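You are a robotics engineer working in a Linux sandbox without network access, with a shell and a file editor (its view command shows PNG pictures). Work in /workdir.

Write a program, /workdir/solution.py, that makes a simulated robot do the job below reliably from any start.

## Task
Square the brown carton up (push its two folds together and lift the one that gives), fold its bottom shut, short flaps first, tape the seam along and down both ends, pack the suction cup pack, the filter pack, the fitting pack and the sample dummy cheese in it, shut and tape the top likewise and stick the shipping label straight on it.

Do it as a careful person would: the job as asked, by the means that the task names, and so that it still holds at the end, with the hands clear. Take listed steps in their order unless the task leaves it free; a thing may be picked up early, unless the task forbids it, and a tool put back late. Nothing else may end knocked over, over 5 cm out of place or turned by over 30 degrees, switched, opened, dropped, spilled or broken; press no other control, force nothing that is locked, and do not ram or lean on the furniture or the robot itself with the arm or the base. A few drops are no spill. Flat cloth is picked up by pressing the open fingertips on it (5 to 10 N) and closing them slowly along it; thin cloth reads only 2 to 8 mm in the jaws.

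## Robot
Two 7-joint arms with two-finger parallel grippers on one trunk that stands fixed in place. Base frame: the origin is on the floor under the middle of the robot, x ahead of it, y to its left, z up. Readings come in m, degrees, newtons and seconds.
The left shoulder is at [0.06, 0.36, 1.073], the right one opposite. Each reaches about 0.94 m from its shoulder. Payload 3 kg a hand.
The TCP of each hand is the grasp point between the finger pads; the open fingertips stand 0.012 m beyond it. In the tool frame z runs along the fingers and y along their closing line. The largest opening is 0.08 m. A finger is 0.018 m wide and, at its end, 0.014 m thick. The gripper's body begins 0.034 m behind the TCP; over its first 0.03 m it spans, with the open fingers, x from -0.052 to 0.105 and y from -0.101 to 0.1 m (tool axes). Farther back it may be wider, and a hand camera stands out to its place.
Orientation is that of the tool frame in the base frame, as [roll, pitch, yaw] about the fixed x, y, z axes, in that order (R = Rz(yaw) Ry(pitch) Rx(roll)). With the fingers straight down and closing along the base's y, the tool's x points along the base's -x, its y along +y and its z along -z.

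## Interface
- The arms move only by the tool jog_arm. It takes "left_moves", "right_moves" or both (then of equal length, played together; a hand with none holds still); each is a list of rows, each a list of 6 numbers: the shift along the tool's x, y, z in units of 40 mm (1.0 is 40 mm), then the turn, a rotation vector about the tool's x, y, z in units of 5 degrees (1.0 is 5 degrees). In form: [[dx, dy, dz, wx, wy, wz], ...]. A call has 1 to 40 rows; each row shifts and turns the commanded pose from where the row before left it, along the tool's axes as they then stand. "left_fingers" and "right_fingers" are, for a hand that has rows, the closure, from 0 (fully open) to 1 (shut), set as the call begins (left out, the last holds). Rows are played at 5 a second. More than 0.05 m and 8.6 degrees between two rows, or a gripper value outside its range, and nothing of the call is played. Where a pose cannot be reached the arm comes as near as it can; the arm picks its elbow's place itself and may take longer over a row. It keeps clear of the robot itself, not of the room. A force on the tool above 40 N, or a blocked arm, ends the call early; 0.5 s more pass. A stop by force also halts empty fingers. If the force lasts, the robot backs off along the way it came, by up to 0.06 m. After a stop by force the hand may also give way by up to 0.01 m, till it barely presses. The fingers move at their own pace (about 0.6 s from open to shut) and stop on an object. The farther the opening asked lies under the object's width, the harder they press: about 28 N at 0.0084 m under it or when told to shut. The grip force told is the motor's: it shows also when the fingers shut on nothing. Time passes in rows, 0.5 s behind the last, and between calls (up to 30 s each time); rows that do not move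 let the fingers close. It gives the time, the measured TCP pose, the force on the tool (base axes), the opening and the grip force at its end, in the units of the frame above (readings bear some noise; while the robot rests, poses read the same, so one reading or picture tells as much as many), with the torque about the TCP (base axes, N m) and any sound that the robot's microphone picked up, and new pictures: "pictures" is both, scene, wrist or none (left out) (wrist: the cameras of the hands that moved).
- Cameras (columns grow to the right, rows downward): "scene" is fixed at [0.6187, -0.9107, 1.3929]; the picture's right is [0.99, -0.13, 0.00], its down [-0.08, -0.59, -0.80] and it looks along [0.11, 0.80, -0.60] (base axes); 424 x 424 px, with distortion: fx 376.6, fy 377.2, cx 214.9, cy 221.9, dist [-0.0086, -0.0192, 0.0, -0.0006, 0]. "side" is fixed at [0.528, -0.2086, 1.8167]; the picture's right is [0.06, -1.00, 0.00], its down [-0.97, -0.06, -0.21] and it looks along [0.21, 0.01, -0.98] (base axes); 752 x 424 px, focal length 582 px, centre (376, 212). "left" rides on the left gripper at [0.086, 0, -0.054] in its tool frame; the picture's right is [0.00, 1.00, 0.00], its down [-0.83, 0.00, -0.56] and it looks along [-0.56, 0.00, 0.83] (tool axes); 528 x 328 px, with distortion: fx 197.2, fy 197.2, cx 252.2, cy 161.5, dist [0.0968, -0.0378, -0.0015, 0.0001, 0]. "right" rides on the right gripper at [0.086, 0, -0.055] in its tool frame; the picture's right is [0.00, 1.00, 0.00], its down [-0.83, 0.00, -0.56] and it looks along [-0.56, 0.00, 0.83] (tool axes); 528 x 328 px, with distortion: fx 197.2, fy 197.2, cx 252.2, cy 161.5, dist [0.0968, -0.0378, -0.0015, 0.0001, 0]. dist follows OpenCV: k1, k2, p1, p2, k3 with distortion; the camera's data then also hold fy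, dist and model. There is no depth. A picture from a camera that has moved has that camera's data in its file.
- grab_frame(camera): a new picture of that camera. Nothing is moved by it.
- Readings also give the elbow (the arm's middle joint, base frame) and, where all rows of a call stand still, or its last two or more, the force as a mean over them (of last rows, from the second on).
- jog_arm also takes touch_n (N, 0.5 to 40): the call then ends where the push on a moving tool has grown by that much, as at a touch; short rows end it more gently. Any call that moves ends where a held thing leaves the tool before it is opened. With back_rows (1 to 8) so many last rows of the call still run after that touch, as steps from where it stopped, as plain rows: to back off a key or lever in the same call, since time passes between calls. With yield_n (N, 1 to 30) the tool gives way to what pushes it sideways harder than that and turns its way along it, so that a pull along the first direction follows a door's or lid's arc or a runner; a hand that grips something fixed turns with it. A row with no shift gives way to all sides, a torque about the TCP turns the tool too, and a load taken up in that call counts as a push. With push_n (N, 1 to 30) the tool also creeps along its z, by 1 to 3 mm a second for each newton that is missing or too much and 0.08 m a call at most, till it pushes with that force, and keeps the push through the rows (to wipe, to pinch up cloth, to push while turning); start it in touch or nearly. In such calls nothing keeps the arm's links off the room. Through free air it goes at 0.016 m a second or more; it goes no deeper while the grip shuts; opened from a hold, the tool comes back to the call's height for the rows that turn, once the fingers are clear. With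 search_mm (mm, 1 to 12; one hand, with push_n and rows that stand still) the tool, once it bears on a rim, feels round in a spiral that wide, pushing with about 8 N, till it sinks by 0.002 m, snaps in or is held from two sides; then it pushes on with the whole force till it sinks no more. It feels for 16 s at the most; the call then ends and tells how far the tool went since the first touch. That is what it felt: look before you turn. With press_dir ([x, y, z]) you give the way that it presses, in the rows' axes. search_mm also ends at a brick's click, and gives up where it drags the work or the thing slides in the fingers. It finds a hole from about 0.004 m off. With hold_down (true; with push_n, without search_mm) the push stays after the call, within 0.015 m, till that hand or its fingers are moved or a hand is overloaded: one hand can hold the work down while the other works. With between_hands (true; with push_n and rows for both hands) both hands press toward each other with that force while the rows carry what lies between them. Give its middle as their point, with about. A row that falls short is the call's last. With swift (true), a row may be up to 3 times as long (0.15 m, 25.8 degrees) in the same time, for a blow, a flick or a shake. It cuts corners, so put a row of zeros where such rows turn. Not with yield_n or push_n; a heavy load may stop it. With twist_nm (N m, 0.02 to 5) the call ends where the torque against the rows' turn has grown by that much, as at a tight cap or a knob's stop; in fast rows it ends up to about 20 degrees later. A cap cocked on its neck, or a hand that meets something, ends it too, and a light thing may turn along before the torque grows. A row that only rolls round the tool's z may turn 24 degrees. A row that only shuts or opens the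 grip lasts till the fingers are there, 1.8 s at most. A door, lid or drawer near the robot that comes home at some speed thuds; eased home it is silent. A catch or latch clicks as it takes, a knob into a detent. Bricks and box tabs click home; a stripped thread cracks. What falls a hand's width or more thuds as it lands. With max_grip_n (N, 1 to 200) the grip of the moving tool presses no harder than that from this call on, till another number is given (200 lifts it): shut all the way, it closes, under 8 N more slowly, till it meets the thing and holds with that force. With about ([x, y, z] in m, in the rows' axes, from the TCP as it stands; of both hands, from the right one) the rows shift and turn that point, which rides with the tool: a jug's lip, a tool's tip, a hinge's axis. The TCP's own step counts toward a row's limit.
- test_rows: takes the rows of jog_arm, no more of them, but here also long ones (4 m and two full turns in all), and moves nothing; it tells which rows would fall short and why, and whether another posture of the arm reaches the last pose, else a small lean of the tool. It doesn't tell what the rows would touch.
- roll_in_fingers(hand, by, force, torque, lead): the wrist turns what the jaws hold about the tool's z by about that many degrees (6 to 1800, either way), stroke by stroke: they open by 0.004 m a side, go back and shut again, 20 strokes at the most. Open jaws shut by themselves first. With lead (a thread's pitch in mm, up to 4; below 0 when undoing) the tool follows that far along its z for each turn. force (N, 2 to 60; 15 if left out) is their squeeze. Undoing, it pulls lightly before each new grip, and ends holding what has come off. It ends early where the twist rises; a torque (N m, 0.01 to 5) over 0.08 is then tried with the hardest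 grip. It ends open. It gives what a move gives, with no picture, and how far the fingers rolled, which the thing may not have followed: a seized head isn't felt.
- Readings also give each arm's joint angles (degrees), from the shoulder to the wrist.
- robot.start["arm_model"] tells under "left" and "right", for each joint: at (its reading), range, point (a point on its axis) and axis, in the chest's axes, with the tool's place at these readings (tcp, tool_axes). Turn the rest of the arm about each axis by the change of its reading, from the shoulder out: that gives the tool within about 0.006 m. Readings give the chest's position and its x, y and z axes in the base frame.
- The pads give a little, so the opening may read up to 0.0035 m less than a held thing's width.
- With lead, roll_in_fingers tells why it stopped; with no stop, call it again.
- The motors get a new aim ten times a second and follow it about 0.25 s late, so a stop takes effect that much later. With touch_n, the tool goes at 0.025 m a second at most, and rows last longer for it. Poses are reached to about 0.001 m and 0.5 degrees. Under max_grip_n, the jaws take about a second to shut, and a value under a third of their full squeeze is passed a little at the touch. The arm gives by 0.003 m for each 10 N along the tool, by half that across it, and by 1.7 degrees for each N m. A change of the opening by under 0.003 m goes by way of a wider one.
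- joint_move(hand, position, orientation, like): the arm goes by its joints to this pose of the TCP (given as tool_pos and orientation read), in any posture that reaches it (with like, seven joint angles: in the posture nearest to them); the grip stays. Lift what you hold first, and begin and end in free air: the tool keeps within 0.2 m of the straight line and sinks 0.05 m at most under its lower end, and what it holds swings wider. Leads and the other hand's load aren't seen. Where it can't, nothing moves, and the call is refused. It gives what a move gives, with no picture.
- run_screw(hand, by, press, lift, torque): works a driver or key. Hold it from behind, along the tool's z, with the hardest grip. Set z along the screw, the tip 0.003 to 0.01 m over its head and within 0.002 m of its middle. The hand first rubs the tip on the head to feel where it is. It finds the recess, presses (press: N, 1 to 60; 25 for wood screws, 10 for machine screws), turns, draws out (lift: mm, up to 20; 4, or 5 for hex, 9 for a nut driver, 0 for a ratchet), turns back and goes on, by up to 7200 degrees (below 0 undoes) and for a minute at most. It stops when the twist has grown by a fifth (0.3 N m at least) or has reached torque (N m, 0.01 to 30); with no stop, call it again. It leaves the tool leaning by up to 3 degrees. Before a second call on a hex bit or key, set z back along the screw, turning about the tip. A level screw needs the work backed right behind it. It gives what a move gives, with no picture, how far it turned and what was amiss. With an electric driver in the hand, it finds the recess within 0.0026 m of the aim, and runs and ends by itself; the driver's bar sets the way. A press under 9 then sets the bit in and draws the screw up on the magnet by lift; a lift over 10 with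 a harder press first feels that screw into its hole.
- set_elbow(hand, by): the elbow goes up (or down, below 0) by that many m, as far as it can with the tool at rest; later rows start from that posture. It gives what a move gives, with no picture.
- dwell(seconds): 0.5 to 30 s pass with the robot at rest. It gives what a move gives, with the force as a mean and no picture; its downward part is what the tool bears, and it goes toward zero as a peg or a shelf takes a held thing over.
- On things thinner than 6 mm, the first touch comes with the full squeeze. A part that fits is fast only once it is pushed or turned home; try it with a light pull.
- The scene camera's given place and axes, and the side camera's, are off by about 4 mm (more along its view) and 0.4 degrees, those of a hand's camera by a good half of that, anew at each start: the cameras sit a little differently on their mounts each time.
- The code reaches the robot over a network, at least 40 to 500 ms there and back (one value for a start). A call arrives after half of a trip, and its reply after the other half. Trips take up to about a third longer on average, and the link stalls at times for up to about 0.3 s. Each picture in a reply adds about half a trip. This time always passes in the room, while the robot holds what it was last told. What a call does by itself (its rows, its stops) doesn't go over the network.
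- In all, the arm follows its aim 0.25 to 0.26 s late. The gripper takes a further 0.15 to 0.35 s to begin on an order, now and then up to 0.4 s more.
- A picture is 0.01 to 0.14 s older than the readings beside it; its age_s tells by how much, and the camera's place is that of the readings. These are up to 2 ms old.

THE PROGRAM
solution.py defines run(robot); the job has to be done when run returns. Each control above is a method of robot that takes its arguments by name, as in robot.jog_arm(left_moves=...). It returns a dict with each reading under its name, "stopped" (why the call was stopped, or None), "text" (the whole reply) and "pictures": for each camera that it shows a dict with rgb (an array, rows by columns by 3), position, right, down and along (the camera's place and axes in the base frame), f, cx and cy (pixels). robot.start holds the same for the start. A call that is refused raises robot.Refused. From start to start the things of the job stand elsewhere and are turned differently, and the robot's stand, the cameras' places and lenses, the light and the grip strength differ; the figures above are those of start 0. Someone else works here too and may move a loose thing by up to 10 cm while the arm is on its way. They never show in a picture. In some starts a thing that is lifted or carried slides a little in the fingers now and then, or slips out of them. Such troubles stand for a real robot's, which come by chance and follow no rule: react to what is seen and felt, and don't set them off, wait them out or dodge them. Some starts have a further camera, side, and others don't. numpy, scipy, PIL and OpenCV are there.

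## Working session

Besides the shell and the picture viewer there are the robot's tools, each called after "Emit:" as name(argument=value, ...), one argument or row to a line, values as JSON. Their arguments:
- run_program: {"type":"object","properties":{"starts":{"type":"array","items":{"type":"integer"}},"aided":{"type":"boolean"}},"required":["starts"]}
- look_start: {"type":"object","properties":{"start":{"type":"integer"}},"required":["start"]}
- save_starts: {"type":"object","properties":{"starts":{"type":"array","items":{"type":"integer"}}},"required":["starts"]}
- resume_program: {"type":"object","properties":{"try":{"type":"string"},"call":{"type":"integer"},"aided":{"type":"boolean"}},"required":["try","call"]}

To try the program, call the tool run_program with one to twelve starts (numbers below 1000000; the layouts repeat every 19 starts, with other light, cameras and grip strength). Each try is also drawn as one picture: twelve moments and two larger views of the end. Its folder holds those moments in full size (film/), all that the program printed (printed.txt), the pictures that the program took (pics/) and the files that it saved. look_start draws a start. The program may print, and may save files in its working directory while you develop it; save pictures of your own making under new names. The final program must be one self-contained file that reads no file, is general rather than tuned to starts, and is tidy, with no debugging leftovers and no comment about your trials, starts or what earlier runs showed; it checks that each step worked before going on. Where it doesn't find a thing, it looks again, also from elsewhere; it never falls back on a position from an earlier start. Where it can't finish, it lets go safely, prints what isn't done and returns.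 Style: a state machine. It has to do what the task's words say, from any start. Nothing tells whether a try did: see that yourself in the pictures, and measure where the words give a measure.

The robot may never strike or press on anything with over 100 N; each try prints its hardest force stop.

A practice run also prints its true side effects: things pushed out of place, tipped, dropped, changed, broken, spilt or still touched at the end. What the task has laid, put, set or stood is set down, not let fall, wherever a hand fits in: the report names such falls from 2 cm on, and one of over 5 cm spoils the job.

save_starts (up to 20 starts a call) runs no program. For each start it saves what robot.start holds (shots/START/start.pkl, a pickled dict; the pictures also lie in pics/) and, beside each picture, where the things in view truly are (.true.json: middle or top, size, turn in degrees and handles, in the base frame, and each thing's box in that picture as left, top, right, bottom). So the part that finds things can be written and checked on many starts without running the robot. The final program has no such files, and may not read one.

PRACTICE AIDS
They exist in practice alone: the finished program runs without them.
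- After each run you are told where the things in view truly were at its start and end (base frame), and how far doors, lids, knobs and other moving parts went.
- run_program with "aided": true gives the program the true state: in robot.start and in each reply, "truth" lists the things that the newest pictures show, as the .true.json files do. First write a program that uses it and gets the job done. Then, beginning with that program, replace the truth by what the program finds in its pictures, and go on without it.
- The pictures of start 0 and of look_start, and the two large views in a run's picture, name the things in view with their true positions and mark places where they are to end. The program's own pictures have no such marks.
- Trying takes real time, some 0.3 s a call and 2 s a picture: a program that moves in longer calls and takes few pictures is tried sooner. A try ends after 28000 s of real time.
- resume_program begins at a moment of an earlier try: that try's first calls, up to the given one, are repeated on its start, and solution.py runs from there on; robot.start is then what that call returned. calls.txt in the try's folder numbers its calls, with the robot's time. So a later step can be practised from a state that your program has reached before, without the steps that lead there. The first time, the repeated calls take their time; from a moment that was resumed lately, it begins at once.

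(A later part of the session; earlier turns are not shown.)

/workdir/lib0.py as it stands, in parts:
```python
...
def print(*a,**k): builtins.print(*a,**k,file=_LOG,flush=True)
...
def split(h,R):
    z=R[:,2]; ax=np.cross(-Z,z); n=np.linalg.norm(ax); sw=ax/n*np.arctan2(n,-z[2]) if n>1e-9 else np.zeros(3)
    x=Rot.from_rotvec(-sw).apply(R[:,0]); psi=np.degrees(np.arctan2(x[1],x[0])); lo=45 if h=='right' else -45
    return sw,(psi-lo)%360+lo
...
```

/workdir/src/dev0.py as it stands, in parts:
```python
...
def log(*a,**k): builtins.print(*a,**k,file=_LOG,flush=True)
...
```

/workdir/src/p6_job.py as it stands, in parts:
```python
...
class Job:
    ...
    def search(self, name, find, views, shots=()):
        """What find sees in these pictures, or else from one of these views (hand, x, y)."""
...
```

Emit:
run_program(
  starts=[139,144,145],
)

```text
start 139: the program ran to its end; ended at 1024 s after 364 calls; force stops 2, the hardest at 40 N; side effects: none; picture: runs/067_start139/film.png
truly, at the start (base frame, m): brown carton middle [0.665, -0.257, 0.742], turned -95.0 degrees; suction cup pack middle [0.634, -0.067, 0.758], turned 103.0 degrees; brown carton inside top [0.623, -0.253, 0.818], turned -95.0 degrees; filter pack middle [0.664, 0.062, 0.76], turned -31.0 degrees; fitting pack middle [0.847, 0.071, 0.754], turned 32.0 degrees; sample dummy cheese middle [0.689, 0.159, 0.758], turned 175.0 degrees; shipping label middle [0.824, -0.052, 0.815], turned -95.0 degrees; brown carton back wall middle [0.653, -0.406, 0.751], turned to 178.0 degrees (shut 90.0, open 0.0); brown carton back bottom flap middle [0.567, -0.399, 0.751], turned to 0.0 degrees (shut 90.0, open 0.0); brown carton front bottom flap middle [0.579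, -0.25, 0.742], turned to 0.0 degrees (shut 90.0, open 0.0); brown carton left bottom flap middle [0.586, -0.22, 0.748], turned to 0.0 degrees (shut 90.0, open 0.0); brown carton left wall middle [0.668, -0.227, 0.748], turned to 2.0 degrees (shut 90.0, open 0.0); brown carton back top flap middle [0.739, -0.414, 0.751], turned to 0.0 degrees (shut 90.0, open 0.0); brown carton left top flap middle [0.75, -0.234, 0.748], turned to 0.0 degrees (shut 90.0, open 0.0); brown carton front top flap middle [0.751, -0.264, 0.742], turned to 0.0 degrees (shut 90.0, open 0.0); label feeder middle [0.85, -0.054, 0.777], turned -95.0 degrees
truly, at the end (base frame, m): brown carton middle [0.677, -0.328, 0.79], turned -180.0 degrees; suction cup pack middle [0.726, -0.25, 0.765], turned -180.0 degrees; brown carton inside top [0.677, -0.251, 0.748], turned -180.0 degrees; filter pack middle [0.642, -0.251, 0.767], turned -179.0 degrees; fitting pack middle [0.747, 0.093, 0.754], turned 32.0 degrees; sample dummy cheese middle [0.689, 0.159, 0.758], turned 175.0 degrees; shipping label middle [0.824, -0.052, 0.815], turned -95.0 degrees; brown carton front top flap middle [0.678, -0.359, 0.86], turned to -55.0 degrees (shut 90.0, open 0.0); blue tape gun middle [0.801, -0.74, 0.769], turned 2.0 degrees; brown carton back top flap middle [0.674, -0.143, 0.86], turned to -54.8 degrees (shut 90.0, open 0.0); brown carton right top flap middle [0.569, -0.251, 0.872], turned to -0.0 degrees (shut 90.0, open 0.0); brown carton left top flap middle [0.783, -0.25, 0.872], turned to 0.0 degrees (shut 90.0, open 0.0); label feeder middle [0.85, -0.054, 0.777], turned -95.0 degrees
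truly, parts that move: brown carton back wall turns from 90 (shut) to 0 (open) degrees: 178 at the start, 45.2 to 178 on the way, 91 at the end; brown carton back bottom flap turns from 90 (shut) to 0 (open) degrees: 0 at the start, -109 to 90.3 on the way, 90 at the end; brown carton front bottom flap turns from 90 (shut) to 0 (open) degrees: 0 at the start, -108.6 to 90.3 on the way, 90 at the end; brown carton left bottom flap turns from 90 (shut) to 0 (open) degrees: 0 at the start, -5.6 to 108 on the way, 89.7 at the end; brown carton left wall turns from 90 (shut) to 0 (open) degrees: 2 at the start, 2 to 134.8 on the way, 89 at the end; brown carton back top flap turns from 90 (shut) to 0 (open) degrees: 0 at the start, -107.4 to 2.6 on the way, -54.8 at the end; brown carton left top flap turns from 90 (shut) to 0 (open) degrees: 0 at the start, 0 to 0 on the way, 0 at the end; brown carton front top flap turns from 90 (shut) to 0 (open) degrees: 0 at the start, -107.7 to 1.7 on the way, -55 at the end
cut_tape: a pose was out of reach
return_gun: stopped in row 25 (right hand): the held thing left the tool; the commanded pose is now the measured one
pack: a hand met something on its way in
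pack: stopped in row 7 (left hand): the force on the tool passed its limit at 40 N (the readings are from after the stop); the commanded pose is now the measured one
pack: a hand met something on its way in
pack: a hand met something on its way in
pack: stopped in row 6 (left hand): the force on the tool passed its limit at 40 N (the readings are from after the stop); the commanded pose is now the measured one
pack: a hand met something on its way in
pack: a hand met something on its way in
pack: a hand met something on its way in
pack: a hand met something on its way in
Not done: pack the fitting pack; pack the sample dummy cheese; shut and tape its top; stick the label on

start 144: the program ran to its end; ended at 1135 s after 493 calls; force stops 0; side effects: none; picture: runs/067_start144/film.png
truly, at the start (base frame, m): brown carton middle [0.686, -0.232, 0.742], turned -72.0 degrees; suction cup pack middle [0.782, 0.138, 0.758], turned 78.0 degrees; brown carton inside top [0.646, -0.246, 0.818], turned -72.0 degrees; filter pack middle [0.713, -0.043, 0.76], turned 80.0 degrees; fitting pack middle [0.865, -0.016, 0.754], turned 12.0 degrees; sample dummy cheese middle [0.652, 0.159, 0.758], turned -41.0 degrees; shipping label middle [0.891, 0.094, 0.815], turned -93.0 degrees; brown carton left bottom flap middle [0.599, -0.23, 0.748], turned to 0.0 degrees (shut 90.0, open 0.0); label feeder middle [0.916, 0.093, 0.777], turned -93.0 degrees; brown carton front bottom flap middle [0.604, -0.26, 0.742], turned to 0.0 degrees (shut 90.0, open 0.0); brown carton left wall middle [0.677, -0.204, 0.748], turned to 2.0 degrees (shut 90.0, open 0.0); brown carton back bottom flap middle [0.652, -0.402, 0.751], turned to 0.0 degrees (shut 90.0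, open 0.0); brown carton right bottom flap middle [0.665, -0.429, 0.744], turned to -0.0 degrees (shut 90.0, open 0.0); brown carton left top flap middle [0.755, -0.178, 0.748], turned to 0.0 degrees (shut 90.0, open 0.0); brown carton back wall middle [0.734, -0.375, 0.751], turned to 178.0 degrees (shut 90.0, open 0.0); brown carton front top flap middle [0.768, -0.205, 0.742], turned to 0.0 degrees (shut 90.0, open 0.0)
truly, at the end (base frame, m): brown carton middle [0.696, -0.29, 0.79], turned 180.0 degrees; suction cup pack middle [0.745, -0.214, 0.765], turned 1.0 degrees; brown carton inside top [0.696, -0.213, 0.748], turned 180.0 degrees; filter pack middle [0.657, -0.21, 0.767], turned -1.0 degrees; fitting pack middle [0.655, -0.211, 0.801], turned -180.0 degrees; sample dummy cheese middle [0.734, -0.212, 0.801], turned -71.0 degrees; shipping label middle [0.689, -0.243, 0.84], turned -91.0 degrees; blue tape gun middle [0.769, -0.61, 0.769], turned -11.0 degrees; label feeder middle [0.917, 0.093, 0.777], turned -93.0 degrees; brown carton front top flap middle [0.696, -0.252, 0.838], turned to 90.1 degrees (shut 90.0, open 0.0); brown carton back top flap middle [0.696, -0.174, 0.838], turned to 90.1 degrees (shut 90.0, open 0.0); brown carton back wall middle [0.696, -0.136, 0.79], turned to 90.2 degrees (shut 90.0, open 0.0)
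truly, parts that move: brown carton left bottom flap turns from 90 (shut) to 0 (open) degrees: 0 at the start, -3.7 to 109.1 on the way, 89.7 at the end; brown carton front bottom flap turns from 90 (shut) to 0 (open) degrees: 0 at the start, -108.8 to 90.3 on the way, 90 at the end; brown carton left wall turns from 90 (shut) to 0 (open) degrees: 2 at the start, 2 to 134.8 on the way, 89.8 at the end; brown carton back bottom flap turns from 90 (shut) to 0 (open) degrees: 0 at the start, -107.6 to 90.3 on the way, 90 at the end; brown carton right bottom flap turns from 90 (shut) to 0 (open) degrees: -0 at the start, -2.1 to 111.8 on the way, 89.7 at the end; brown carton left top flap turns from 90 (shut) to 0 (open) degrees: 0 at the start, 0 to 98.7 on the way, 89.8 at the end; brown carton back wall turns from 90 (shut) to 0 (open) degrees: 178 at the start, 45.2 to 178 on the way, 90.2 at the end; brown carton front top flap turns from 90 (shut) to 0 (open) degrees: 0 at the start, -108.3 to 90.3 on the way, 90.1 at the end
aim_gun: stopped in row 15 (right hand): the held thing left the tool; the commanded pose is now the measured one
The job is done.

start 145: the program ran to its end; ended at 1026 s after 425 calls; force stops 0; side effects: none; picture: runs/067_start145/film.png
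truly, at the start (base frame, m): brown carton middle [0.641, -0.248, 0.742], turned -76.0 degrees; suction cup pack middle [0.665, 0.19, 0.758], turned 158.0 degrees; brown carton inside top [0.601, -0.258, 0.818], turned -76.0 degrees; filter pack middle [0.655, -0.025, 0.76], turned -115.0 degrees; fitting pack middle [0.665, 0.095, 0.754], turned -35.0 degrees; sample dummy cheese middle [0.743, -0.059, 0.758], turned 159.0 degrees; shipping label middle [0.868, -0.027, 0.815], turned -95.0 degrees; brown carton left bottom flap middle [0.554, -0.238, 0.748], turned to 0.0 degrees (shut 90.0, open 0.0); brown carton front bottom flap middle [0.558, -0.269, 0.742], turned to 0.0 degrees (shut 90.0, open 0.0); brown carton left wall middle [0.634, -0.219, 0.748], turned to 2.0 degrees (shut 90.0, open 0.0); brown carton back bottom flap middle [0.593, -0.414, 0.751], turned to 0.0 degrees (shut 90.0, open 0.0); brown carton back wall middle [0.677, -0.394, 0.751], turned to 178.0 degrees (shut 90.0, open 0.0); brown carton left top flap middle [0.714, -0.199, 0.748], turned to 0.0 degrees (shut 90.0, open 0.0); brown carton front top flap middle [0.725, -0.227, 0.742], turned to 0.0 degrees (shut 90.0, open 0.0)
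truly, at the end (base frame, m): brown carton middle [0.698, -0.308, 0.79], turned -178.0 degrees; suction cup pack middle [0.738, -0.229, 0.765], turned -178.0 degrees; brown carton inside top [0.696, -0.232, 0.748], turned -178.0 degrees; filter pack middle [0.652, -0.232, 0.767], turned -178.0 degrees; fitting pack middle [0.653, -0.233, 0.801], turned 1.0 degrees; sample dummy cheese middle [0.731, -0.228, 0.801], turned 110.0 degrees; shipping label middle [0.686, -0.262, 0.84], turned -87.0 degrees; blue tape gun middle [0.751, -0.627, 0.769], turned -15.0 degrees; brown carton front top flap middle [0.697, -0.27, 0.838], turned to 90.1 degrees (shut 90.0, open 0.0); label feeder middle [0.894, -0.029, 0.777], turned -95.0 degrees; brown carton back wall middle [0.686, -0.155, 0.79], turned to 92.5 degrees (shut 90.0, open 0.0); brown carton back top flap middle [0.688, -0.193, 0.838], turned to 90.0 degrees (shut 90.0, open 0.0)
truly, parts that move: brown carton left bottom flap turns from 90 (shut) to 0 (open) degrees: 0 at the start, -5.2 to 109.5 on the way, 89.7 at the end; brown carton front bottom flap turns from 90 (shut) to 0 (open) degrees: 0 at the start, -111.9 to 90.3 on the way, 90 at the end; brown carton left wall turns from 90 (shut) to 0 (open) degrees: 2 at the start, 2 to 135 on the way, 87.5 at the end; brown carton back bottom flap turns from 90 (shut) to 0 (open) degrees: 0 at the start, -108 to 90.3 on the way, 90 at the end; brown carton back wall turns from 90 (shut) to 0 (open) degrees: 178 at the start, 45 to 178 on the way, 92.5 at the end; brown carton left top flap turns from 90 (shut) to 0 (open) degrees: 0 at the start, 0 to 93.7 on the way, 89.8 at the end; brown carton front top flap turns from 90 (shut) to 0 (open) degrees: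 0 at the start, -110.3 to 90.3 on the way, 90.1 at the end; brown carton back top flap turns from 90 (shut) to 0 (open) degrees: 0 at the start, -107.4 to 90.3 on the way, 90 at the end
pack: stopped in row 4 (left hand): the held thing left the tool; the commanded pose is now the measured one
pack: the right hand's jaws read 0.000 m instead of 0.046 m
The job is done.
```

```bash
cd /workdir && L=runs/067_start139/log.txt; grep -n 'STATE cut_tape' $L; awk '/STATE tape_near_half call/,/STATE return_gun/' $L | cut -c1-330 | head -40; echo; n=$(grep -n 'PRINT pack: a hand met' $L | head -1 | cut -d: -f1); sed -n "$((n-28)),$((n+22))p" $L | cut -c1-200
```

```text
197:STATE cut_tape call 148 t=409 13:01:31
211:STATE cut_tape call 158 t=425 13:01:43
STATE tape_near_half call 142 t=392 13:01:19
# 143 roll:1911 t=395 R[0.658 -0.250 1.136] F[1.5 -0.9 3.8] w0.0219 g27 q[-10 3 9 114 59 63 51] >>heard: rip
# 144 roll:1911 t=398 R[0.596 -0.251 1.127] F[0.6 0.3 3.1] w0.0219 g27 q[-10 -9 8 130 68 58 36] >>heard: rip, rip
# 145 roll:1911 t=402 R[0.531 -0.251 1.112] F[0.1 0.4 0.9] w0.0220 g27 q[-8 -21 8 146 78 55 21] >>heard: rip, rip
# 146 roll:1911 t=404 R[0.482 -0.252 1.097] F[0.4 0.5 2.5] w0.0220 g27 q[-6 -31 6 157 85 53 10] >>heard: rip
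# 147 roll:1911 t=407 R[0.441 -0.252 1.079] F[0.2 -0.6 2.9] w0.0220 g27 q[-5 -39 6 166 93 52 -0] >>heard: rip
# 148 roll:1911 t=409 R[0.419 -0.252 1.072] F[-1.6 0.2 2.9] w0.0220 g27 q[-5 -43 6 171 95 53 -4] >>heard: rip
STATE cut_tape call 148 t=409 13:01:31
# 149 cut_tape:1957 t=412 R[0.402 -0.252 1.070] F[0.3 0.4 -4.2] w0.0218 g27 q[4 -48 -2 174 90 47 0] >>right hand out of reach, approached as far as the arm can: row 7 (row 7: joint 4 at its end (1 is at the shoulder); short by 0.005 m and 0.0 degrees)
# 150 cut_tape:1957 t=413 R[0.402 -0.252 1.068] F[-0.2 -0.6 -4.0] w0.0218 g27 q[5 -47 -3 174 90 47 -1] >>right hand out of reach, approached as far as the arm can: row 1 (row 1: joint 4 at its end (1 is at the shoulder); short by 0.003 m and 0.0 degrees)
# 151 cut_tape:1957 t=415 R[0.403 -0.253 1.058] F[0.9 -0.2 -4.8] w0.0218 g27 q[13 -46 -10 174 90 42 -4] >>right hand out of reach, approached as far as the arm can: row 5 (row 5: joint 4 at its end (1 is at the shoulder); short by 0.006 m and 0.0 degrees)
# 152 roller_touch:1865 t=416 R[0.406 -0.252 1.057] F[0.0 -0.1 -3.2] w0.0219 g27 q[13 -45 -10 173 90 42 -5] >>heard: rip STOP touch
    rollerplace -0.1192 -0.0057
    rollerplace -0.1192 -0.0057
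# 153 roll_on_end:1904 t=418 R[0.407 -0.252 1.057] F[-7.3 -0.7 -1.2] w0.0219 g27 q[13 -45 -10 173 90 42 -4]
# 154 roll_on_end:1904 t=420 R[0.402 -0.252 1.046] F[-13.5 -1.0 9.7] w0.0219 g27 q[33 -49 -29 174 90 27 -13]
# 155 roll_on_end:1904 t=421 R[0.402 -0.252 1.046] F[-14.2 -0.6 10.6] w0.0219 g27 q[33 -49 -29 174 90 27 -13] >>right hand out of reach, approached as far as the arm can: row 1 (row 1: joint 4 at its end (1 is at the shoulder); short by 0.006 m and 0.0 degrees)
# 156 roll_on_end:1904 t=423 R[0.400 -0.252 1.042] F[-18.6 -0.9 15.1] w0.0220 g27 q[35 -50 -32 175 91 26 -16] >>right hand out of reach, approached as far as the arm can: row 2 (row 2: joint 4 at its end (1 is at the shoulder); short by 0.004 m and 0.0 degrees)
# 157 roll_on_end:1904 t=424 R[0.399 -0.252 1.036] F[-19.9 -2.6 17.1] w0.0230 g27 q[35 -49 -32 175 91 26 -16] >>right hand out of reach, approached as far as the arm can: row 2 (row 2: joint 4 at its end (1 is at the shoulder); short by 0.004 m and 0.0 degrees)
# 158 roll_on_end:1904 t=425 R[0.398 -0.252 1.034] F[-23.0 -3.2 18.3] w0.0229 g27 q[37 -50 -34 175 90 25 -17] >>right hand out of reach, approached as far as the arm can: row 1 (row 1: joint 4 at its end (1 is at the shoulder); short by 0.003 m and 0.0 degrees)
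PRINT cut_tape: a pose was out of reach
STATE cut_tape call 158 t=425 13:01:43
# 159 cut_tape:1957 t=430 R[0.403 -0.250 1.042] F[0.5 1.0 -3.9] w0.0222 g27 q[18 -44 -14 174 91 37 -5]
# 160 roller_touch:1865 t=432 R[0.420 -0.251 1.040] F[0.0 -0.3 -3.2] w0.0222 g27 q[19 -39 -15 170 92 38 -8] >>heard: rip STOP touch
    rollerplace -0.1097 -0.0274
    rollerplace -0.1097 -0.0274
# 161 roll_on_end:1904 t=434 R[0.423 -0.250 1.040] F[-5.0 -0.2 -3.5] w0.0222 g27 q[19 -38 -15 170 92 38 -7]
# 162 roll_on_end:1904 t=436 R[0.420 -0.251 1.033] F[-4.3 -0.5 -2.7] w0.0223 g27 q[19 -38 -16 171 94 39 -11]
# 163 roll_on_end:1904 t=438 R[0.419 -0.250 1.026] F[-4.4 0.4 -2.6] w0.0231 g27 q[19 -37 -16 171 97 39 -15] >>heard: rip
# 164 roll_on_end:1904 t=440 R[0.417 -0.251 1.019] F[-6.2 -1.2 -1.8] w0.0228 g27 q[19 -36 -17 172 99 40 -20]
# 165 roll_on_end:1904 t=442 R[0.414 -0.251 1.010] F[-3.8 -0.9 -3.6] w0.0234 g28 q[19 -35 -18 172 102 42 -24]
# 166 cut_tape:1965 t=444 R[0.427 -0.251 1.025] F[-1.1 1.0 -3.6] w0.0234 g27 q[19 -35 -16 169 95 39 -13]
# 167 cut_tape:1965 t=446 R[0.444 -0.250 1.039] F[-0.9 -0.9 -3.9] w0.0230 g27 q[19 -32 -16 165 87 40 0]
# 168 cut_tape:1965 t=448 R[0.456 -0.250 1.047] F[-2.3 -0.9 -3.2] w0.0229 g27 q[18 -31 -15 162 82 41 8] >>heard: snap
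# 169 cut_tape:1966 t=450 R[0.416 -0.250 1.047] F[-0.5 -0.7 -4.2] w0.0219 g27 q[17 -40 -13 170 80 40 12]
# 170 cut_tape:1974 t=453 L[0.677 -0.037 1.039] F[-1.1 -0.2 0.2] w0.0561 g0 q[11 28 20 92 29 47 -80] R[0.474 -0.253 1.176] F[-0.1 0.1 -4.3] w0.0219 g27 q[10 -35 -10 147 56 58 50]
STATE return_gun call 170 t=453 13:02:00

    box [ 0.6772 -0.2516  0.8384] yaw 0.5 skew 0.9 score 0.67 spread 0.018
    find suction cup pack at 0.725 -0.251 yaw 0 score 0.84
STATE pack_top call 253 t=673 13:03:45
# 254 travel:1349 t=676 L[0.663 0.446 1.082] F[0.4 -0.5 -0.3] w0.0481 g0 q[-7 20 -0 88 -2 87 -7]
# 255 travel:1349 t=679 R[0.658 0.065 0.871] F[0.0 0.5 -0.1] w0.0794 g0 q[34 46 2 79 -1 55 68]
# 256 look right ['pack', 'hover']
    find filter pack at 0.663 0.063 yaw 148 score 0.80
# 257 travel_down:1531 t=682 R[0.659 0.066 0.814] F[-0.1 -0.5 -0.1] w0.0634 g0 q[34 52 1 78 -1 50 68]
# 258 reach_in:1373 t=684 R[0.659 0.067 0.781] F[0.1 0.1 0.6] w0.0634 g0 q[34 55 1 77 -1 48 68]
# 259 pick:1525 t=686 R[0.658 0.066 0.781] F[0.2 0.7 0.6] w0.0412 g27 q[34 55 1 77 -2 48 68]
# 260 pick:1527 t=688 R[0.657 0.066 0.842] F[0.0 -0.2 0.1] w0.0412 g27 q[34 49 1 79 -1 53 68]
# 261 travel:1349 t=695 R[0.640 -0.251 0.965] F[-0.9 0.3 -0.6] w0.0412 g27 q[-14 16 26 117 -9 49 -163]
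# 262 pack:2164 t=696 R[0.639 -0.252 0.924] F[-0.3 -0.1 -0.4] w0.0412 g27 q[-13 19 25 118 -12 44 -162]
# 263 pack:2166 t=703 R[0.643 -0.251 0.811] F[1.6 0.3 7.5] w0.0412 g27 q[-10 33 20 117 -20 33 -157] STOP touch
# 264 pack:2169 t=706 R[0.643 -0.251 0.813] F[-0.4 0.9 3.1] w0.0543 g0 q[-10 33 20 117 -20 32 -157]
# 265 pack:2171 t=708 R[0.639 -0.254 0.935] F[0.3 -0.9 -0.3] w0.0543 g0 q[-15 19 27 117 -11 47 -162]
STATE check_packed_top call 265 t=708 13:03:59
# 266 travel:1349 t=710 R[0.674 -0.252 1.021] F[-0.6 0.5 -0.3] w0.0799 g0 q[-16 10 27 119 -12 37 -162]
# 267 look right ['see_box', 'look_from']
    box [ 0.6772 -0.2502  0.8384] yaw 0.5 skew 0.9 score 0.66 spread 0.018
    find filter pack at 0.643 -0.250 yaw 2 score 0.78
STATE pack_top call 267 t=710 13:04:01
# 268 travel:1349 t=717 R[0.663 -0.599 1.081] F[1.1 -0.3 -0.4] w0.0799 g0 q[-18 28 -3 76 -4 90 -20]
# 269 travel:1349 t=723 L[0.757 0.100 0.851] F[-0.3 -1.1 0.9] w0.0802 g0 q[4 53 23 74 -22 57 -118]
# 270 look left ['shift_item', 'hover']
    find fitting pack at 0.748 0.093 yaw 32 score 0.82
# 271 travel_down:1531 t=726 L[0.758 0.099 0.793] F[0.5 0.1 0.4] w0.0661 g0 q[6 59 21 72 -23 53 -117]
# 272 reach_in:1373 t=728 L[0.758 0.100 0.772] F[0.6 -0.1 0.6] w0.0661 g0 q[6 61 21 72 -23 51 -117] STOP touch
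PRINT pack: a hand met something on its way in
# 273 open_and_rise:1331 t=730 R[0.663 -0.599 1.081] F[0.6 -1.0 0.5] w0.0799 g0 q[-18 28 -3 76 -4 90 -20]
# 274 open_and_rise:1331 t=732 L[0.758 0.099 0.772] F[0.4 0.5 -0.7] w0.0800 g0 q[6 61 21 72 -23 52 -117]
# 275 open_and_rise:1333 t=733 L[0.758 0.099 0.827] F[-0.6 0.4 -0.2] w0.0800 g0 q[5 55 22 74 -22 55 -117]
# 276 travel:1349 t=739 L[0.664 0.181 1.081] F[0.2 0.7 -1.3] w0.0800 g0 q[11 24 5 82 2 89 16]
STATE check_packed_top call 276 t=739 13:04:11
# 277 travel:1349 t=745 R[0.674 -0.250 1.020] F[0.3 0.3 -0.8] w0.0799 g0 q[-14 11 25 118 -12 38 -162]
# 278 look right ['see_box', 'look_from']
    box [ 0.6772 -0.2498  0.8384] yaw 0.5 skew 0.9 score 0.67 spread 0.018
    find fitting pack NONE
    tumbled fitting pack None | true None None None
    find fitting pack NONE
    tumbled fitting pack None | true None None None
STATE pack_top call 278 t=745 13:04:15
# 279 travel:1349 t=753 R[0.662 -0.600 1.082] F[0.2 -0.4 0.8] w0.0799 g0 q[-17 28 -4 76 -3 90 -20]
# 280 travel:1349 t=759 L[0.758 0.098 0.851] F[-0.1 0.8 -0.7] w0.0800 g0 q[5 53 22 74 -21 57 -118]
# 281 look left ['shift_item', 'hover']
    find fitting pack at 0.748 0.094 yaw 32 score 0.80
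# 282 travel_down:1531 t=762 L[0.758 0.101 0.793] F[-0.2 -0.3 0.2] w0.0660 g0 q[6 59 21 73 -23 53 -117]
# 283 reach_in:1373 t=764 L[0.758 0.100 0.769] F[-0.1 -0.4 0.0] w0.0660 g0 q[6 61 20 72 -23 51 -117] STOP stopped in row 7 (left hand): the force on the tool passed its limit at 40 N (the readings are
PRINT pack: stopped in row 7 (left hand): the force on the tool passed its limit at 40 N (the readings are from after the stop); the commanded pose is now the measured one
# 284 open_and_rise:1331 t=765 R[0.662 -0.600 1.082] F[-0.5 -0.5 0.6] w0.0799 g0 q[-17 28 -4 76 -3 90 -20]
# 285 open_and_rise:1331 t=768 L[0.757 0.100 0.769] F[0.2 0.3 0.0] w0.0799 g0 q[6 61 20 71 -23 52 -117]
```

```bash
cd /workdir && sed -n 1,135p src/p5_plan.py; sed -n 186,305p src/p5_plan.py; sed -n 395,426p src/p6_job.py
```

```text
# ---------------------------------------------------------------- planning room for the work

class Solid(NamedTuple):
    """An upright block that stands for something which the hands must keep off."""
    place: Place
    half: tuple
    top: float

    def gap(self, points):
        beside, above = self.place.outside(points, self.half), np.asarray(points)[..., 2] - self.top
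        return np.hypot(np.maximum(beside, 0), np.maximum(above, 0)) + np.minimum(np.maximum(beside, above), 0)

    def corners(self, floor):
        spans = [(-half, half) for half in self.half]
        return [at_height(self.place.at(a, b), z) for a, b, z in product(*spans, (floor, self.top))]


def block(place, a, b, top):
    """A solid that spans the ranges a and b in the axes of place."""
    return Solid(Place(place.at(np.mean(a), np.mean(b)), place.yaw), (np.ptp(a) / 2, np.ptp(b) / 2), top)


def footprint(place, a, b, pitch=0.01):
    """Points that cover the ranges a and b in the axes of place."""
    along, across = (np.linspace(*r, int(np.ceil(np.ptp(r) / pitch)) + 1) for r in (a, b))
    return (place.p + along[:, None, None] * place.along + across[None, :, None] * place.across).reshape(-1, 3)


def hand_points(pose, opening):
    """Points on the fingers, the gripper's body, its camera and the wrist."""
    finger = ((0.0, TIP), (0.014, TIP), (0.016, -0.01), (0.033, -0.034))
    points = [(x, s * (opening / 2 + y), z) for x in (-0.009, 0.009) for s in (1, -1) for y, z in finger]
    points += [(x, y, z) for x in (-0.032, 0.032) for y in np.linspace(-0.101, 0.101, 9) for z in (-0.034, -0.09)]
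    points += [(x, y, z) for x in (-0.052, 0.06, 0.085, 0.105) for y in (-0.024, 0.024) for z in (-0.035, -0.07)]
    points += [(0.05 * cos(k), 0.05 * sin(k), z) for k in range(0, 360, 60) for z in (-0.13, -0.19)]
    return pose.p[..., None, :] + np.array(points) @ np.swapaxes(pose.R, -1, -2)


class Grip(NamedTuple):
    """A way to hold an item: pinched at this width or, with no width, pressed on from above to be slid."""
    hand: str
    pose: Pose
    width: float

    @property
    def opening(self):
        return min(self.width + 0.022, OPENING) if self.width else 0.004

    @property
    def closure(self):
        return 1 - self.opening / OPENING

    def moved(self, old, new):
        """The same grip on the item when it lies at new instead of old."""
        return self._replace(pose=self.pose.turned(rot(Z, wrap(new.yaw - old.yaw, 180)), old.p).shifted(new.p - old.p))


class Site:
    """What is known of the table: its outline, what stands on it and where there is room."""

    MIDDLE, HALF, PITCH = (0.8, -0.25), (0.4, 0.8), 0.005
    SHEET = ((-0.18, 0.18), (-0.124, 0.124))

    def __init__(self, arms, table, shots, items, carton, gun, label):
        self.arms, self.table = arms, table
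        self.items, self.carton, self.gun, self.label = items, carton, gun, label
        self.grid = level_grid((*self.MIDDLE, table), self.HALF, self.PITCH)
        wood = (np.max([s.sample(s.map("wood"), self.grid) for s in shots], axis=0) > 0.4).astype(np.uint8)
        wood = cv2.morphologyEx(wood, cv2.MORPH_OPEN, np.ones((3, 3), np.uint8))
        _, labels, stats, _ = cv2.connectedComponentsWithStats(wood)
        top = np.zeros_like(wood)
        outline = cv2.convexHull(cv2.findNonZero((labels == 1 + stats[1:, cv2.CC_STAT_AREA].argmax()).astype(np.uint8)))
        cv2.fillConvexPoly(top, outline, 1)
        self.inset = self._distance(top)
        middle = np.abs(self.grid[:, 0, 1] + 0.2) < 0.15
        self.edge = float(np.median(self.grid[0, top[middle].argmax(axis=1), 0]))
        strange = (wood == 0) & (self.grid[..., 0] > self.edge + 0.25)
        for solid in self.fixed() + self.loose():
            strange &= solid.place.outside(self.grid, solid.half) > 0.035
        strange = cv2.morphologyEx(strange.astype(np.uint8), cv2.MORPH_OPEN, np.ones((7, 7), np.uint8))
        self.from_strange = self._distance(1 - strange) - self._distance(strange)

    def _distance(self, mask):
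        return self.PITCH * cv2.distanceTransform(mask.astype(np.uint8), cv2.DIST_L2, 5)

    def _lookup(self, image, points):
        cell = np.round((np.asarray(points)[..., :2] - self.grid[0, 0, :2]) / self.PITCH).astype(int)
        return image[np.clip(cell[..., 1], 0, image.shape[0] - 1), np.clip(cell[..., 0], 0, image.shape[1] - 1)]

    def fixed(self):
        """The label feeder and, unless it has fallen somewhere, the tape gun."""
        parts = [(self.label, (-0.036, 0.088), (-0.062, 0.062), 0.077),
                 (self.label, (-0.058, 0), (-0.039, 0.039), 0.077),
                 (self.gun, (-0.062, 0.08), (-0.013, 0.013), 0.045),
                 (self.gun, (0.078, 0.178), (-0.028, 0.082), 0.06),
                 (self.gun, (0.17, 0.25), (-0.048, 0.02), 0.06)]
        return [block(place, a, b, self.table + height) for place, a, b, height in parts if place]

    def loose(self, but=None):
        return [Solid(place, item.half, self.table + item.size[2]) for item, place in self.items.items() if item != but]

    def supposing(self, items):
        """The same site with just these items on it."""
        other = copy(self)
        other.items = items
        return other

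    def shut_in(self, item, box):
        """Whether no hand could pinch this item beside the open carton when its turn comes."""
        left = {other: place for other, place in self.items.items() if ITEMS.index(other) >= ITEMS.index(item)}
        return not self.supposing(left).pinches(item, self.open_box(box))

    def open_box(self, box):
        """The upright carton with its long flaps spread."""
        return [block(box, (-0.11, 0.11), (-0.146, 0.146), self.table + 0.145),
                block(box, (-0.11, 0.11), (-0.08, 0.08), self.table + 0.175)]

    def sheet(self):
        return [block(self.carton, *self.SHEET, self.table + 0.013)]

    def gap(self, points, solids):
        """How far these points are from the solids and from whatever else stands at the back of the table."""
        points = np.asarray(points)
        strange = self._lookup(self.from_strange, points) + 0.4 * np.maximum(points[..., 2] - self.table - 0.03, 0)
        return np.min([strange] + [solid.gap(points) for solid in solids], axis=0)

    def crowding(self, points, margin):
        return float(np.sum(np.maximum(margin - self.gap(points, self.fixed()), 0) ** 2)) * 1e4

    def room(self, hand, poses, opening, solids):
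        """The hand's clearance in each of these poses; below 0 also where the arm can't reach it from above."""
        reached = np.minimum(self.arms.slack(hand, poses), self.arms.slack(hand, poses.up(0.09))) > 0
        reached &= self.arms.roll_margin(hand, poses) > 14
        points = hand_points(Pose(poses.p[reached], poses.R[reached]), opening)
        return [block(box, (-0.2, 0.2), (-0.2, 0.165), tall),
                block(sheet, (-0.195, 0.2), (-0.135, 0.135), tall),
                block(sheet, (-0.225, 0.0), (-0.065, 0.065), tall),
                block(sheet, (-0.2, 0.0), (-0.3, -0.1), tall)]

    def _ranked(self, options, solids):
        """The grips that fit out of these (cost, grip), best first."""
        ranked = []
        for hand, opening in sorted({(grip.hand, grip.opening) for _, grip in options}):
            group = [(cost, grip) for cost, grip in options if (grip.hand, grip.opening) == (hand, opening)]
            poses = stack([grip.pose for _, grip in group])
            rooms, margins = self.room(hand, poses, opening, solids), self.arms.roll_margin(hand, poses)
            ranked += [(cost - 1500 * min(room, 0.012) - 0.05 * min(margin, 90), grip)
                       for (cost, grip), room, margin in zip(group, rooms, margins) if room > 0]
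        return [grip for _, grip in sorted(ranked, key=lambda pair: pair[0])]

    def pinches(self, item, solids):
        """Ways for either hand to pinch an item where it lies."""
        place, options = self.items[item], []
        if item.on_end:
            return []
        for turn in range(0, 360, 20) if item.round else (0, 180) if item.size[0] > 0.065 else (0, 180, 90, 270):
            lengthwise = not item.round and turn % 180 == 90
            way = heading(place.yaw + turn)
            for lean in (0, 10, -10, 18, -18, -26, -34, -42):
                for depth in (0.02, 0.013):
                    for aside in (0,) if item.round or lengthwise else (0, 0.012, -0.012):
                        pose = pointing(place.at(0, 0, item.size[2] - depth) + aside * way, way, 90 - lean)
                        cost = abs(lean) + 25 * lengthwise + 600 * abs(aside) - 800 * depth
                        options += [(cost, Grip(hand, pose, item.size[0 if lengthwise else 1])) for hand in HANDS]
        return self._ranked(options, self.loose(item) + solids)

    def presses(self, top, solids, hands=HANDS):
        """Ways for these hands to set a corner of their fingertips on this point of a thing's top."""
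        options = []
        for lean, toward in [(0, 0), *product((12, 22, 32, 44), range(0, 360, 30))]:
            for spin in range(0, 360, 30):
                R = rot(heading(toward), lean) @ frame(-Z, heading(spin))
                corner = np.array([*(-np.clip(10 * R[2, :2], -1, 1) * (0.009, 0.016)), TIP])
                options += [(lean, Grip(hand, Pose(top - R @ corner, R), 0.0)) for hand in hands]
        return self._ranked(options, solids)

    def _packing_poses(self, item, spots, yaws):
        """For each place of an item the upright poses that pinch it across, as packing needs them."""
        turns = np.arange(0, 360, 30) if item.round else np.array([0, 180])
        ways = np.radians(np.asarray(yaws, float)[:, None] + turns)
        ways = np.stack([np.cos(ways), np.sin(ways), 0 * ways], axis=-1)
        points = np.asarray(spots)[:, None] - item.aside * ways + (item.size[2] - item.depth + TIP) * Z
        R = np.stack([-ways, np.cross(Z, ways), 0 * ways - Z], axis=-1)
        return Pose(points.reshape(-1, 3), R.reshape(-1, 3, 3))

    def packing_grip(self, item, box):
        place = self.items[item]
        if item.on_end:
            return None
        options = [(0, Grip("right", Pose(p, R), item.size[1]))
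                   for p, R in zip(*self._packing_poses(item, [place.p], [place.yaw]))]
        return next(iter(self._ranked(options, self.loose(item) + self.open_box(box))), None)

    def _free_places(self, item, keep_off, turns):
        """Middles and turns with which the item would lie on the table, clear of all else; and its room there."""
        place = self.items[item]
        spots = level_grid((0.72, 0.12, self.table), (0.18, 0.24), 0.012).reshape(-1, 3)
        spots = spots[self._lookup(self.inset, spots) > item.half[1]]
        found = []
        for turn in turns:
            rims = spots[:, None] + footprint(Place(0 * X, place.yaw + turn), *item.spans, 0.025)
            room = np.minimum(self.gap(rims, self.fixed() + self.loose(item)), self._lookup(self.inset, rims))
            free = np.minimum(room - 0.014, np.min([solid.gap(rims) for solid in keep_off], axis=0)).min(axis=1) > 0
            found.append((spots[free], np.full(free.sum(), turn), room.min(axis=1)[free]))
        return [np.concatenate(part) for part in zip(*found)]

    def carry(self, item, box, keep_off, solids, to_pack):
        """A pinch and a new place for an item: near, and if need be or can be ready for packing."""
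        place, others = self.items[item], self.loose(item)
        spots, turns, rooms = self._free_places(item, keep_off, range(-82, 83, 15))
        if not len(spots):
            return None
        poses = self._packing_poses(item, spots, place.yaw + turns)
        opening = Grip("right", None, item.size[1]).opening
        ready = np.minimum(self.room("right", poses, opening, others + self.open_box(box)) - 0.004,
                           self.arms.slack("right", poses.up(0.09)) - 0.006).reshape(len(spots), -1).max(axis=1)
        costs = (np.linalg.norm(spots - place.p, axis=1) + np.abs(turns) / 3000 - 4 * np.minimum(rooms, 0.04)
                 + np.where(ready > 0, -10 * np.minimum(ready, 0.015), 0.4 + 2 * np.maximum(0.08 - spots[:, 1], 0)))
        order = [i for i in np.argsort(costs) if ready[i] > 0 or not to_pack]
        spins = Rotation.from_rotvec(np.radians(turns)[:, None] * Z).as_matrix()
        grips = self.pinches(item, solids)
        for part in (order[:300], order[300:2500]):
            for grip in [g for hand in HANDS for g in [g for g in grips if g.hand == hand][:24:4]] if part else []:
                ends = Pose(spots[part] + spins[part] @ (grip.pose.p - place.p), spins[part] @ grip.pose.R)
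                fits = self.room(grip.hand, ends, grip.opening, others + solids) > 0
                if fits.any():
                    best = part[fits.argmax()]
                    return grip, Place(spots[best], place.yaw + turns[best])
        return None

    def low_way(self, item, grip, goal, solids):
        """Whether an item can be carried straight to goal, just above the other items."""
        old, others = self.items[item], self.loose(item) + solids
        turn = wrap(goal.yaw - old.yaw, 180)
        places = [Place(old.p + f * (goal.p - old.p), old.yaw + f * turn) for f in np.linspace(0, 1, 12)]
        poses = stack([grip.moved(old, place).pose.up(LIFT) for place in places])
        under = np.vstack([footprint(place, *item.spans) for place in places]) + LIFT * Z
        clear = self.gap(under, self.fixed() + others).min() > 0.008
        return clear and self.room(grip.hand, poses, grip.opening, others).min() > 0

    def slide(self, item, keep_off, solids, anyhow=True):
        """A press and a new place for an item that no pinch can take away: one where a pinch can, or else roomier."""
        place, others = self.items[item], self.fixed() + self.loose(item) + keep_off
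        rim = footprint(place, *item.spans, 0.012)
        least = min(self.gap(rim, others).min() - 0.002, 0.008)
        options = []
        for step in [length * heading(k) for length in (0.05, 0.08, 0.11, 0.14) for k in range(0, 360, 15)]:
            clear = all(self.gap(rim + f * step, others).min() > least for f in np.linspace(0.125, 1, 8))
            if clear and self._lookup(self.inset, rim + step).min() > 0.02:
                room = min(self.gap(rim + step + 0.05 * Z, others).min(), self.gap(rim + step, others).min() + 0.03)
                after = self.supposing({**self.items, item: Place(place.p + step, place.yaw)})
                freed = bool(after.pinches(item, solids))
                if freed or anyhow:
                    options.append((norm(place.p + step - (0.68, 0.1, self.table)) - 2 * min(room, 0.08) - freed, step))
    def shift_item(self, item, grip, goal, solids):
        """Carries or slides an item to a new place and looks where it has come to lie."""
        arms, hand = self.arms, grip.hand
        end = grip.moved(self.site.items[item], goal)
        self.stand_by(OTHER[hand], beside=end.pose.p[1])
        grip = self.hover(item, grip)
        if grip is None:
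            return
        if grip.width:
            low = self.site.low_way(item, grip, goal, solids)
            self.pick(grip)
            if low:
                arms.go(hand, [end.pose.up(LIFT), end.pose.up(0.016)], step=0.025)
            else:
                self.travel(**{hand: end.pose.up(0.016)})
            self.load = end
            self.check_grip()
            self.set_down(end)
        else:
            self.travel_down(hand, grip.pose.up(-0.02), grip.closure)
            if not arms.go(hand, grip.pose.up(-0.025), touch_n=2, step=0.004):
                raise Setback(f"the {item.name} is not to be felt")
            arms.press(hand, 5)
            arms.press(hand, 5, to=arms.aim[hand].shifted(goal.p - self.site.items[item].p), step=0.006)
        self.tries[item.name] += 1
        self.site.items[item] = goal
        arms.go(hand, arms.within_reach(hand, arms.aim[hand].up(0.09)), step=0.02)
        arms.grip(hand, 0)
        self.site.items[item] = item.find([self.look(hand)], goal.p, (0.13, 0.13)) or self.see_item(item)

    # ------------------------------------------------------------ squaring the carton up
```

```bash
cd /workdir && sed -n 135,185p src/p5_plan.py; sed -n 305,345p src/p5_plan.py; grep -n 'corners' src/p*.py; cat > /tmp/x.py <<'EOF'
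import re,glob
rows=[]
for f in sorted(glob.glob('/workdir/runs/06[357]_start*/log.txt')+glob.glob('/workdir/runs/05[58]_start*/log.txt')):
    st=None;box=None;m={}
    for l in open(f):
        if l.startswith('STATE'): st=l.split()[1]
        g=re.match(r'\s+box \[\s*(\S+)\s+(\S+)\s+(\S+?)\s*\] yaw (\S+)',l)
        if g: box=[float(x) for x in g.groups()]
        if st and st.startswith('cut_tape'):
            g=re.search(r'R\[.*?q\[([^\]]*)\]',l)
            if g:
                q=int(g.group(1).split()[3]); m[st]=(max(q,m.get(st,(0,))[0]),box,m.get(st,(0,0,0))[2]+('out of reach' in l))
    for k,v in m.items(): rows.append((k,v[1][0],v[1][1],v[1][3],v[0],v[2],f.split('/')[3]))
for k in ('cut_tape','cut_tape_top'):
    r=sorted([x for x in rows if x[0]==k],key=lambda x:x[1])
    print(k,' | '.join('%.3f %.2f y%.0f q%d %s'%(*x[1:5],x[5] or '') for x in r[:14]+r[14::5]))
EOF
python3 - < /tmp/x.py; ls runs/066_start145/pics | tail -16 | grep png; tail -52 runs/066_start145/calls.txt | tr '\n' ';'
```

```text
        points = hand_points(Pose(poses.p[reached], poses.R[reached]), opening)
        gaps = np.minimum(self.gap(points, self.fixed() + solids), 4 * (points[..., 2] - self.table - 0.002))
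        room = np.full(len(reached), -1.0)
        room[reached] = gaps.min(axis=-1, initial=1.0) - 0.005
        return room

    def work_spot(self):
        """Where the carton is to stand, its seam pointing at the robot."""
        def cost(box):
            points = np.vstack([footprint(box, (-0.11, 0.11), (-0.15, 0.15)),
                                footprint(box, (-0.12, 0.08), (0.15, 0.2)),
                                footprint(box, (-0.11, 0.11), (-0.2, -0.15)),
                                footprint(box, (0.11, 0.17), (-0.06, 0.08))]) + 0.03 * Z
            return self.crowding(points, 0.015) + 400 * (2 * (box.p[0] - 0.695) ** 2 + (box.p[1] + 0.21) ** 2)
        near = max(0.68, self.edge + 0.1)
        return min((Place(np.array([x, y, self.table]), 0.0) for x in near + np.arange(0, 0.031, 0.005)
                    for y in np.arange(-0.25, -0.169, 0.005)), key=cost)

    def squaring_spot(self):
        """Where the flat carton is to lie so that each hand can get at one of its folds."""
        def cost(sheet):
            points = np.vstack([footprint(sheet, *self.SHEET),
                                footprint(sheet, (-0.23, -0.18), (-0.1, 0.1)) + 0.045 * Z,
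                                footprint(sheet, (-0.31, -0.23), (-0.025, 0.025)) + 0.045 * Z,
                                footprint(sheet, (0.18, 0.225), (-0.05, 0.05)),
                                footprint(sheet, (0.18, 0.275), (-0.1, 0.1)) + 0.035 * Z])
            slack = self.arms.slack("left", pointing(sheet.at(-0.175), sheet.along, 90))
            return (self.crowding(points, 0.012) + 1e5 * max(0.012 - slack, 0) ** 2
                    + 200 * (2 * (sheet.p[0] - 0.66) ** 2 + (sheet.p[1] + 0.28) ** 2))
        near = max(0.635, self.edge + 0.055)
        return min((Place(np.array([x, y, self.table]), -90.0) for x in near + np.arange(0, 0.061, 0.01)
                    for y in np.arange(-0.36, -0.199, 0.01)), key=cost)

    def slide_route(self, goal):
        """Places through which the flat carton slides to goal without brushing anything."""
        def route(aside, turned):
            via = Place((self.carton.p + goal.p) / 2 + aside, self.carton.yaw + turned * (goal.yaw - self.carton.yaw))
            return [Place(a.p + f * (b.p - a.p), a.yaw + f * (b.yaw - a.yaw))
                    for a, b in ((self.carton, via), (via, goal)) for f in np.linspace(0.2, 1, 5)]

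        def cost(places):
            length = sum(norm(b.p - a.p) for a, b in zip([self.carton] + places, places))
            over_edge = sum(max(self.edge + 0.05 - place.p[0], 0) for place in places)
            swept = sum(self.crowding(footprint(place, *self.SHEET, 0.015), 0.012) for place in places)
            return swept + 200 * over_edge + 10 * length + abs(places[4].yaw - (self.carton.yaw + goal.yaw) / 2) / 200
        shifts = np.arange(-0.06, 0.061, 0.03)
        return min((route(x * X + y * Y, turned) for x in shifts for y in shifts for turned in (0, 0.5, 1)), key=cost)

    def work_zone(self, box, sheet):
        """The part of the table that squaring, standing up and shutting the carton need."""
        tall = self.table + 1
                    options.append((norm(place.p + step - (0.68, 0.1, self.table)) - 2 * min(room, 0.08) - freed, step))
        steps, solids = [step for _, step in sorted(options, key=lambda option: option[0])], self.loose(item) + solids
        outer = [(0.65 * item.half[0] * cos(k), 0.55 * item.half[1] * sin(k)) for k in (0, 180, 90, 270)]
        for a, b in [(0, 0), *outer] if steps else []:
            for step, grip in product(steps, self.presses(place.at(a, b, item.size[2]), solids)[:40]):
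                way = stack([grip.pose.shifted(f * step) for f in (0.33, 0.67, 1)])
                if self.room(grip.hand, way, grip.opening, solids).min() > 0:
                    return grip, Place(place.p + step, place.yaw)
        return None

    def gun_push(self, pose, gun, face, goal, solids):
        """A press on a fallen gun, and the hand's way that tips it off its edge or slides it into the open; or None."""
        def handy(spot):
            place = Place(spot - 0.09 * gun.along, gun.yaw)
            on_table = self._lookup(self.inset, [place.at(0.03), place.at(0.128)]).min() > 0.04
            in_reach = self.arms.slack("right", pointing(place.at(-0.02, 0, 0.05), place.along, 90)) > -0.02
            return on_table and in_reach and self.gun_turn(place, face or 1, goal, solids, 0.008)

        def room_to_fall(way):
            spot = at_height(pose.p + 0.1 * way, self.table)
            return min(self.gap(spot, solids), self._lookup(self.inset, spot), 0.05) - 0.05 * norm(spot - goal)

        spots = sorted(level_grid(goal, (0.12, 0.09), 0.015).reshape(-1, 3), key=lambda spot: norm(spot - goal))
        step = next(filter(handy, spots), goal) - gun.at(0.09)
        slide = [f * step[1] * Y + max(3 * f - 2, 0) * step[0] * X for f in np.linspace(0, 1, 7)]
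        tip = np.outer(np.linspace(0, 0.1, 7), max((-pose.R[:, 2], pose.R[:, 2]), key=room_to_fall))
        roll, roller = pose.p - 0.007 * abs(face) * pose.R[:, 1], pose.p + pose.R @ GunModel.ROLLER
        options = [(roll + 0.03 * Z, slide), (roller + 0.03 * Z, slide)]
        for top, shifts in options if face else [(roll + 0.054 * Z, tip), (roller + 0.012 * Z, slide)]:
            for grip in self.presses(top, solids, ["right"]):
                way = [grip.pose.shifted(shift) for shift in shifts]
                forearm = self.gap(self.arms.forearm("right", stack(way)), solids).min()
                if forearm > 0.055 and self.room("right", stack(way), grip.opening, solids).min() > 0:
                    return grip, way
        return None

    def gun_turn(self, gun, face, goal, solids, spare=0.0):
        """A pinch at the end of a fallen gun's handle, the gun's place at goal with its hub up, and the hand there."""
        def pinch(place, tilt, camera):
            axes = frame(place.along * sin(tilt) - Z * cos(tilt), camera * place.along)
            return Pose(place.at(-0.041, 0, 0.024), axes)
src/p2_shot.py:57:                corners = np.array([(x, side * y, z) for x in (-0.012, 0.012) for y, z in outline])
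src/p2_shot.py:58:                pixels = self._lens((corners - self.PLACE) @ self.AXES.T - self.mount)
src/p2_shot.py:62:    def hide(self, corners):
src/p2_shot.py:63:        """Blanks out the convex thing that has these corners."""
src/p2_shot.py:64:        cv2.fillConvexPoly(self.seen, cv2.convexHull(np.round(self.pixels(corners)).astype(np.int32)), 0)
src/p3_find.py:149:            corners = [place.at(*np.multiply(size, k)) for k in product((-0.5, 0.5), (-0.5, 0.5), (0, 1))]
src/p3_find.py:150:            return ((shot.pixels(corners) @ ways).max(axis=0) - reaches) / reaches.mean()
src/p5_plan.py:14:    def corners(self, floor):
src/p6_job.py:284:                shots[-1].hide(solid.corners(self.table))
cut_tape 0.673 -0.24 y0 q170  | 0.677 -0.24 y3 q174  | 0.678 -0.25 y0 q175 7 | 0.680 -0.19 y1 q170  | 0.681 -0.20 y6 q167  | 0.685 -0.20 y2 q168  | 0.686 -0.21 y0 q168  | 0.686 -0.21 y-0 q169  | 0.687 -0.21 y-1 q174  | 0.688 -0.21 y-1 q168  | 0.689 -0.22 y0 q168  | 0.689 -0.22 y1 q167  | 0.689 -0.19 y1 q172  | 0.690 -0.21 y0 q168  | 0.690 -0.21 y-2 q168  | 0.692 -0.21 y1 q168  | 0.692 -0.22 y1 q167  | 0.693 -0.22 y-0 q167  | 0.693 -0.21 y1 q167  | 0.694 -0.21 y2 q166  | 0.695 -0.21 y1 q172 
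cut_tape_top 0.677 -0.25 y-0 q168  | 0.681 -0.26 y-2 q174  | 0.683 -0.21 y-1 q169  | 0.686 -0.21 y1 q166  | 0.687 -0.21 y0 q174  | 0.688 -0.19 y1 q172  | 0.689 -0.21 y-1 q167  | 0.690 -0.22 y1 q166  | 0.690 -0.22 y-2 q168  | 0.690 -0.23 y2 q165  | 0.691 -0.21 y-0 q166  | 0.691 -0.22 y-1 q167  | 0.691 -0.21 y-2 q172  | 0.691 -0.21 y-2 q168  | 0.692 -0.21 y-0 q173  | 0.692 -0.21 y-1 q170  | 0.693 -0.21 y-0 q166  | 0.694 -0.22 y-0 q166  | 0.695 -0.21 y-0 q172  | 0.696 -0.21 y-1 q166  | 0.699 -0.23 y2 q170 
427_right.png
429_right.png
432_right.png
436_left.png
447_right.png
449_right.png
460_right.png
473_right.png
372 903.6 s grab_frame;373 907.5 s jog_arm;374 909.5 s joint_move;375 912.4 s jog_arm;376 912.5 s grab_frame;377 914.9 s jog_arm;378 915.1 s grab_frame;379 916.2 s jog_arm;380 922.3 s jog_arm;381 922.5 s grab_frame;382 924.4 s jog_arm;383 930.1 s jog_arm;384 932.6 s jog_arm;385 932.7 s grab_frame;386 937.8 s jog_arm;387 940.0 s jog_arm;388 942.1 s jog_arm;389 943.4 s jog_arm;390 945.5 s jog_arm;391 948.5 s jog_arm;392 951.2 s jog_arm;393 952.6 s jog_arm;394 958.5 s jog_arm;395 958.7 s grab_frame;396 964.9 s jog_arm;397 965.1 s grab_frame;398 971.2 s jog_arm;399 972.8 s jog_arm;400 975.0 s jog_arm;401 976.6 s jog_arm;402 978.5 s jog_arm;403 981.0 s jog_arm;404 984.0 s jog_arm;405 988.2 s jog_arm;406 989.5 s jog_arm;407 995.4 s jog_arm;408 995.5 s grab_frame;409 1003.0 s jog_arm;410 1004.1 s jog_arm;411 1006.0 s jog_arm;412 1007.2 s jog_arm;413 1008.5 s jog_arm;414 1010.4 s jog_arm;415 1011.6 s jog_arm;416 1013.0 s jog_arm;417 1014.9 s jog_arm;418 1016.2 s jog_arm;419 1022.3 s jog_arm;420 1022.5 s grab_frame;421 1025.6 s jog_arm;422 1027.1 s jog_arm;423 1029.7 s jog_arm;
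```

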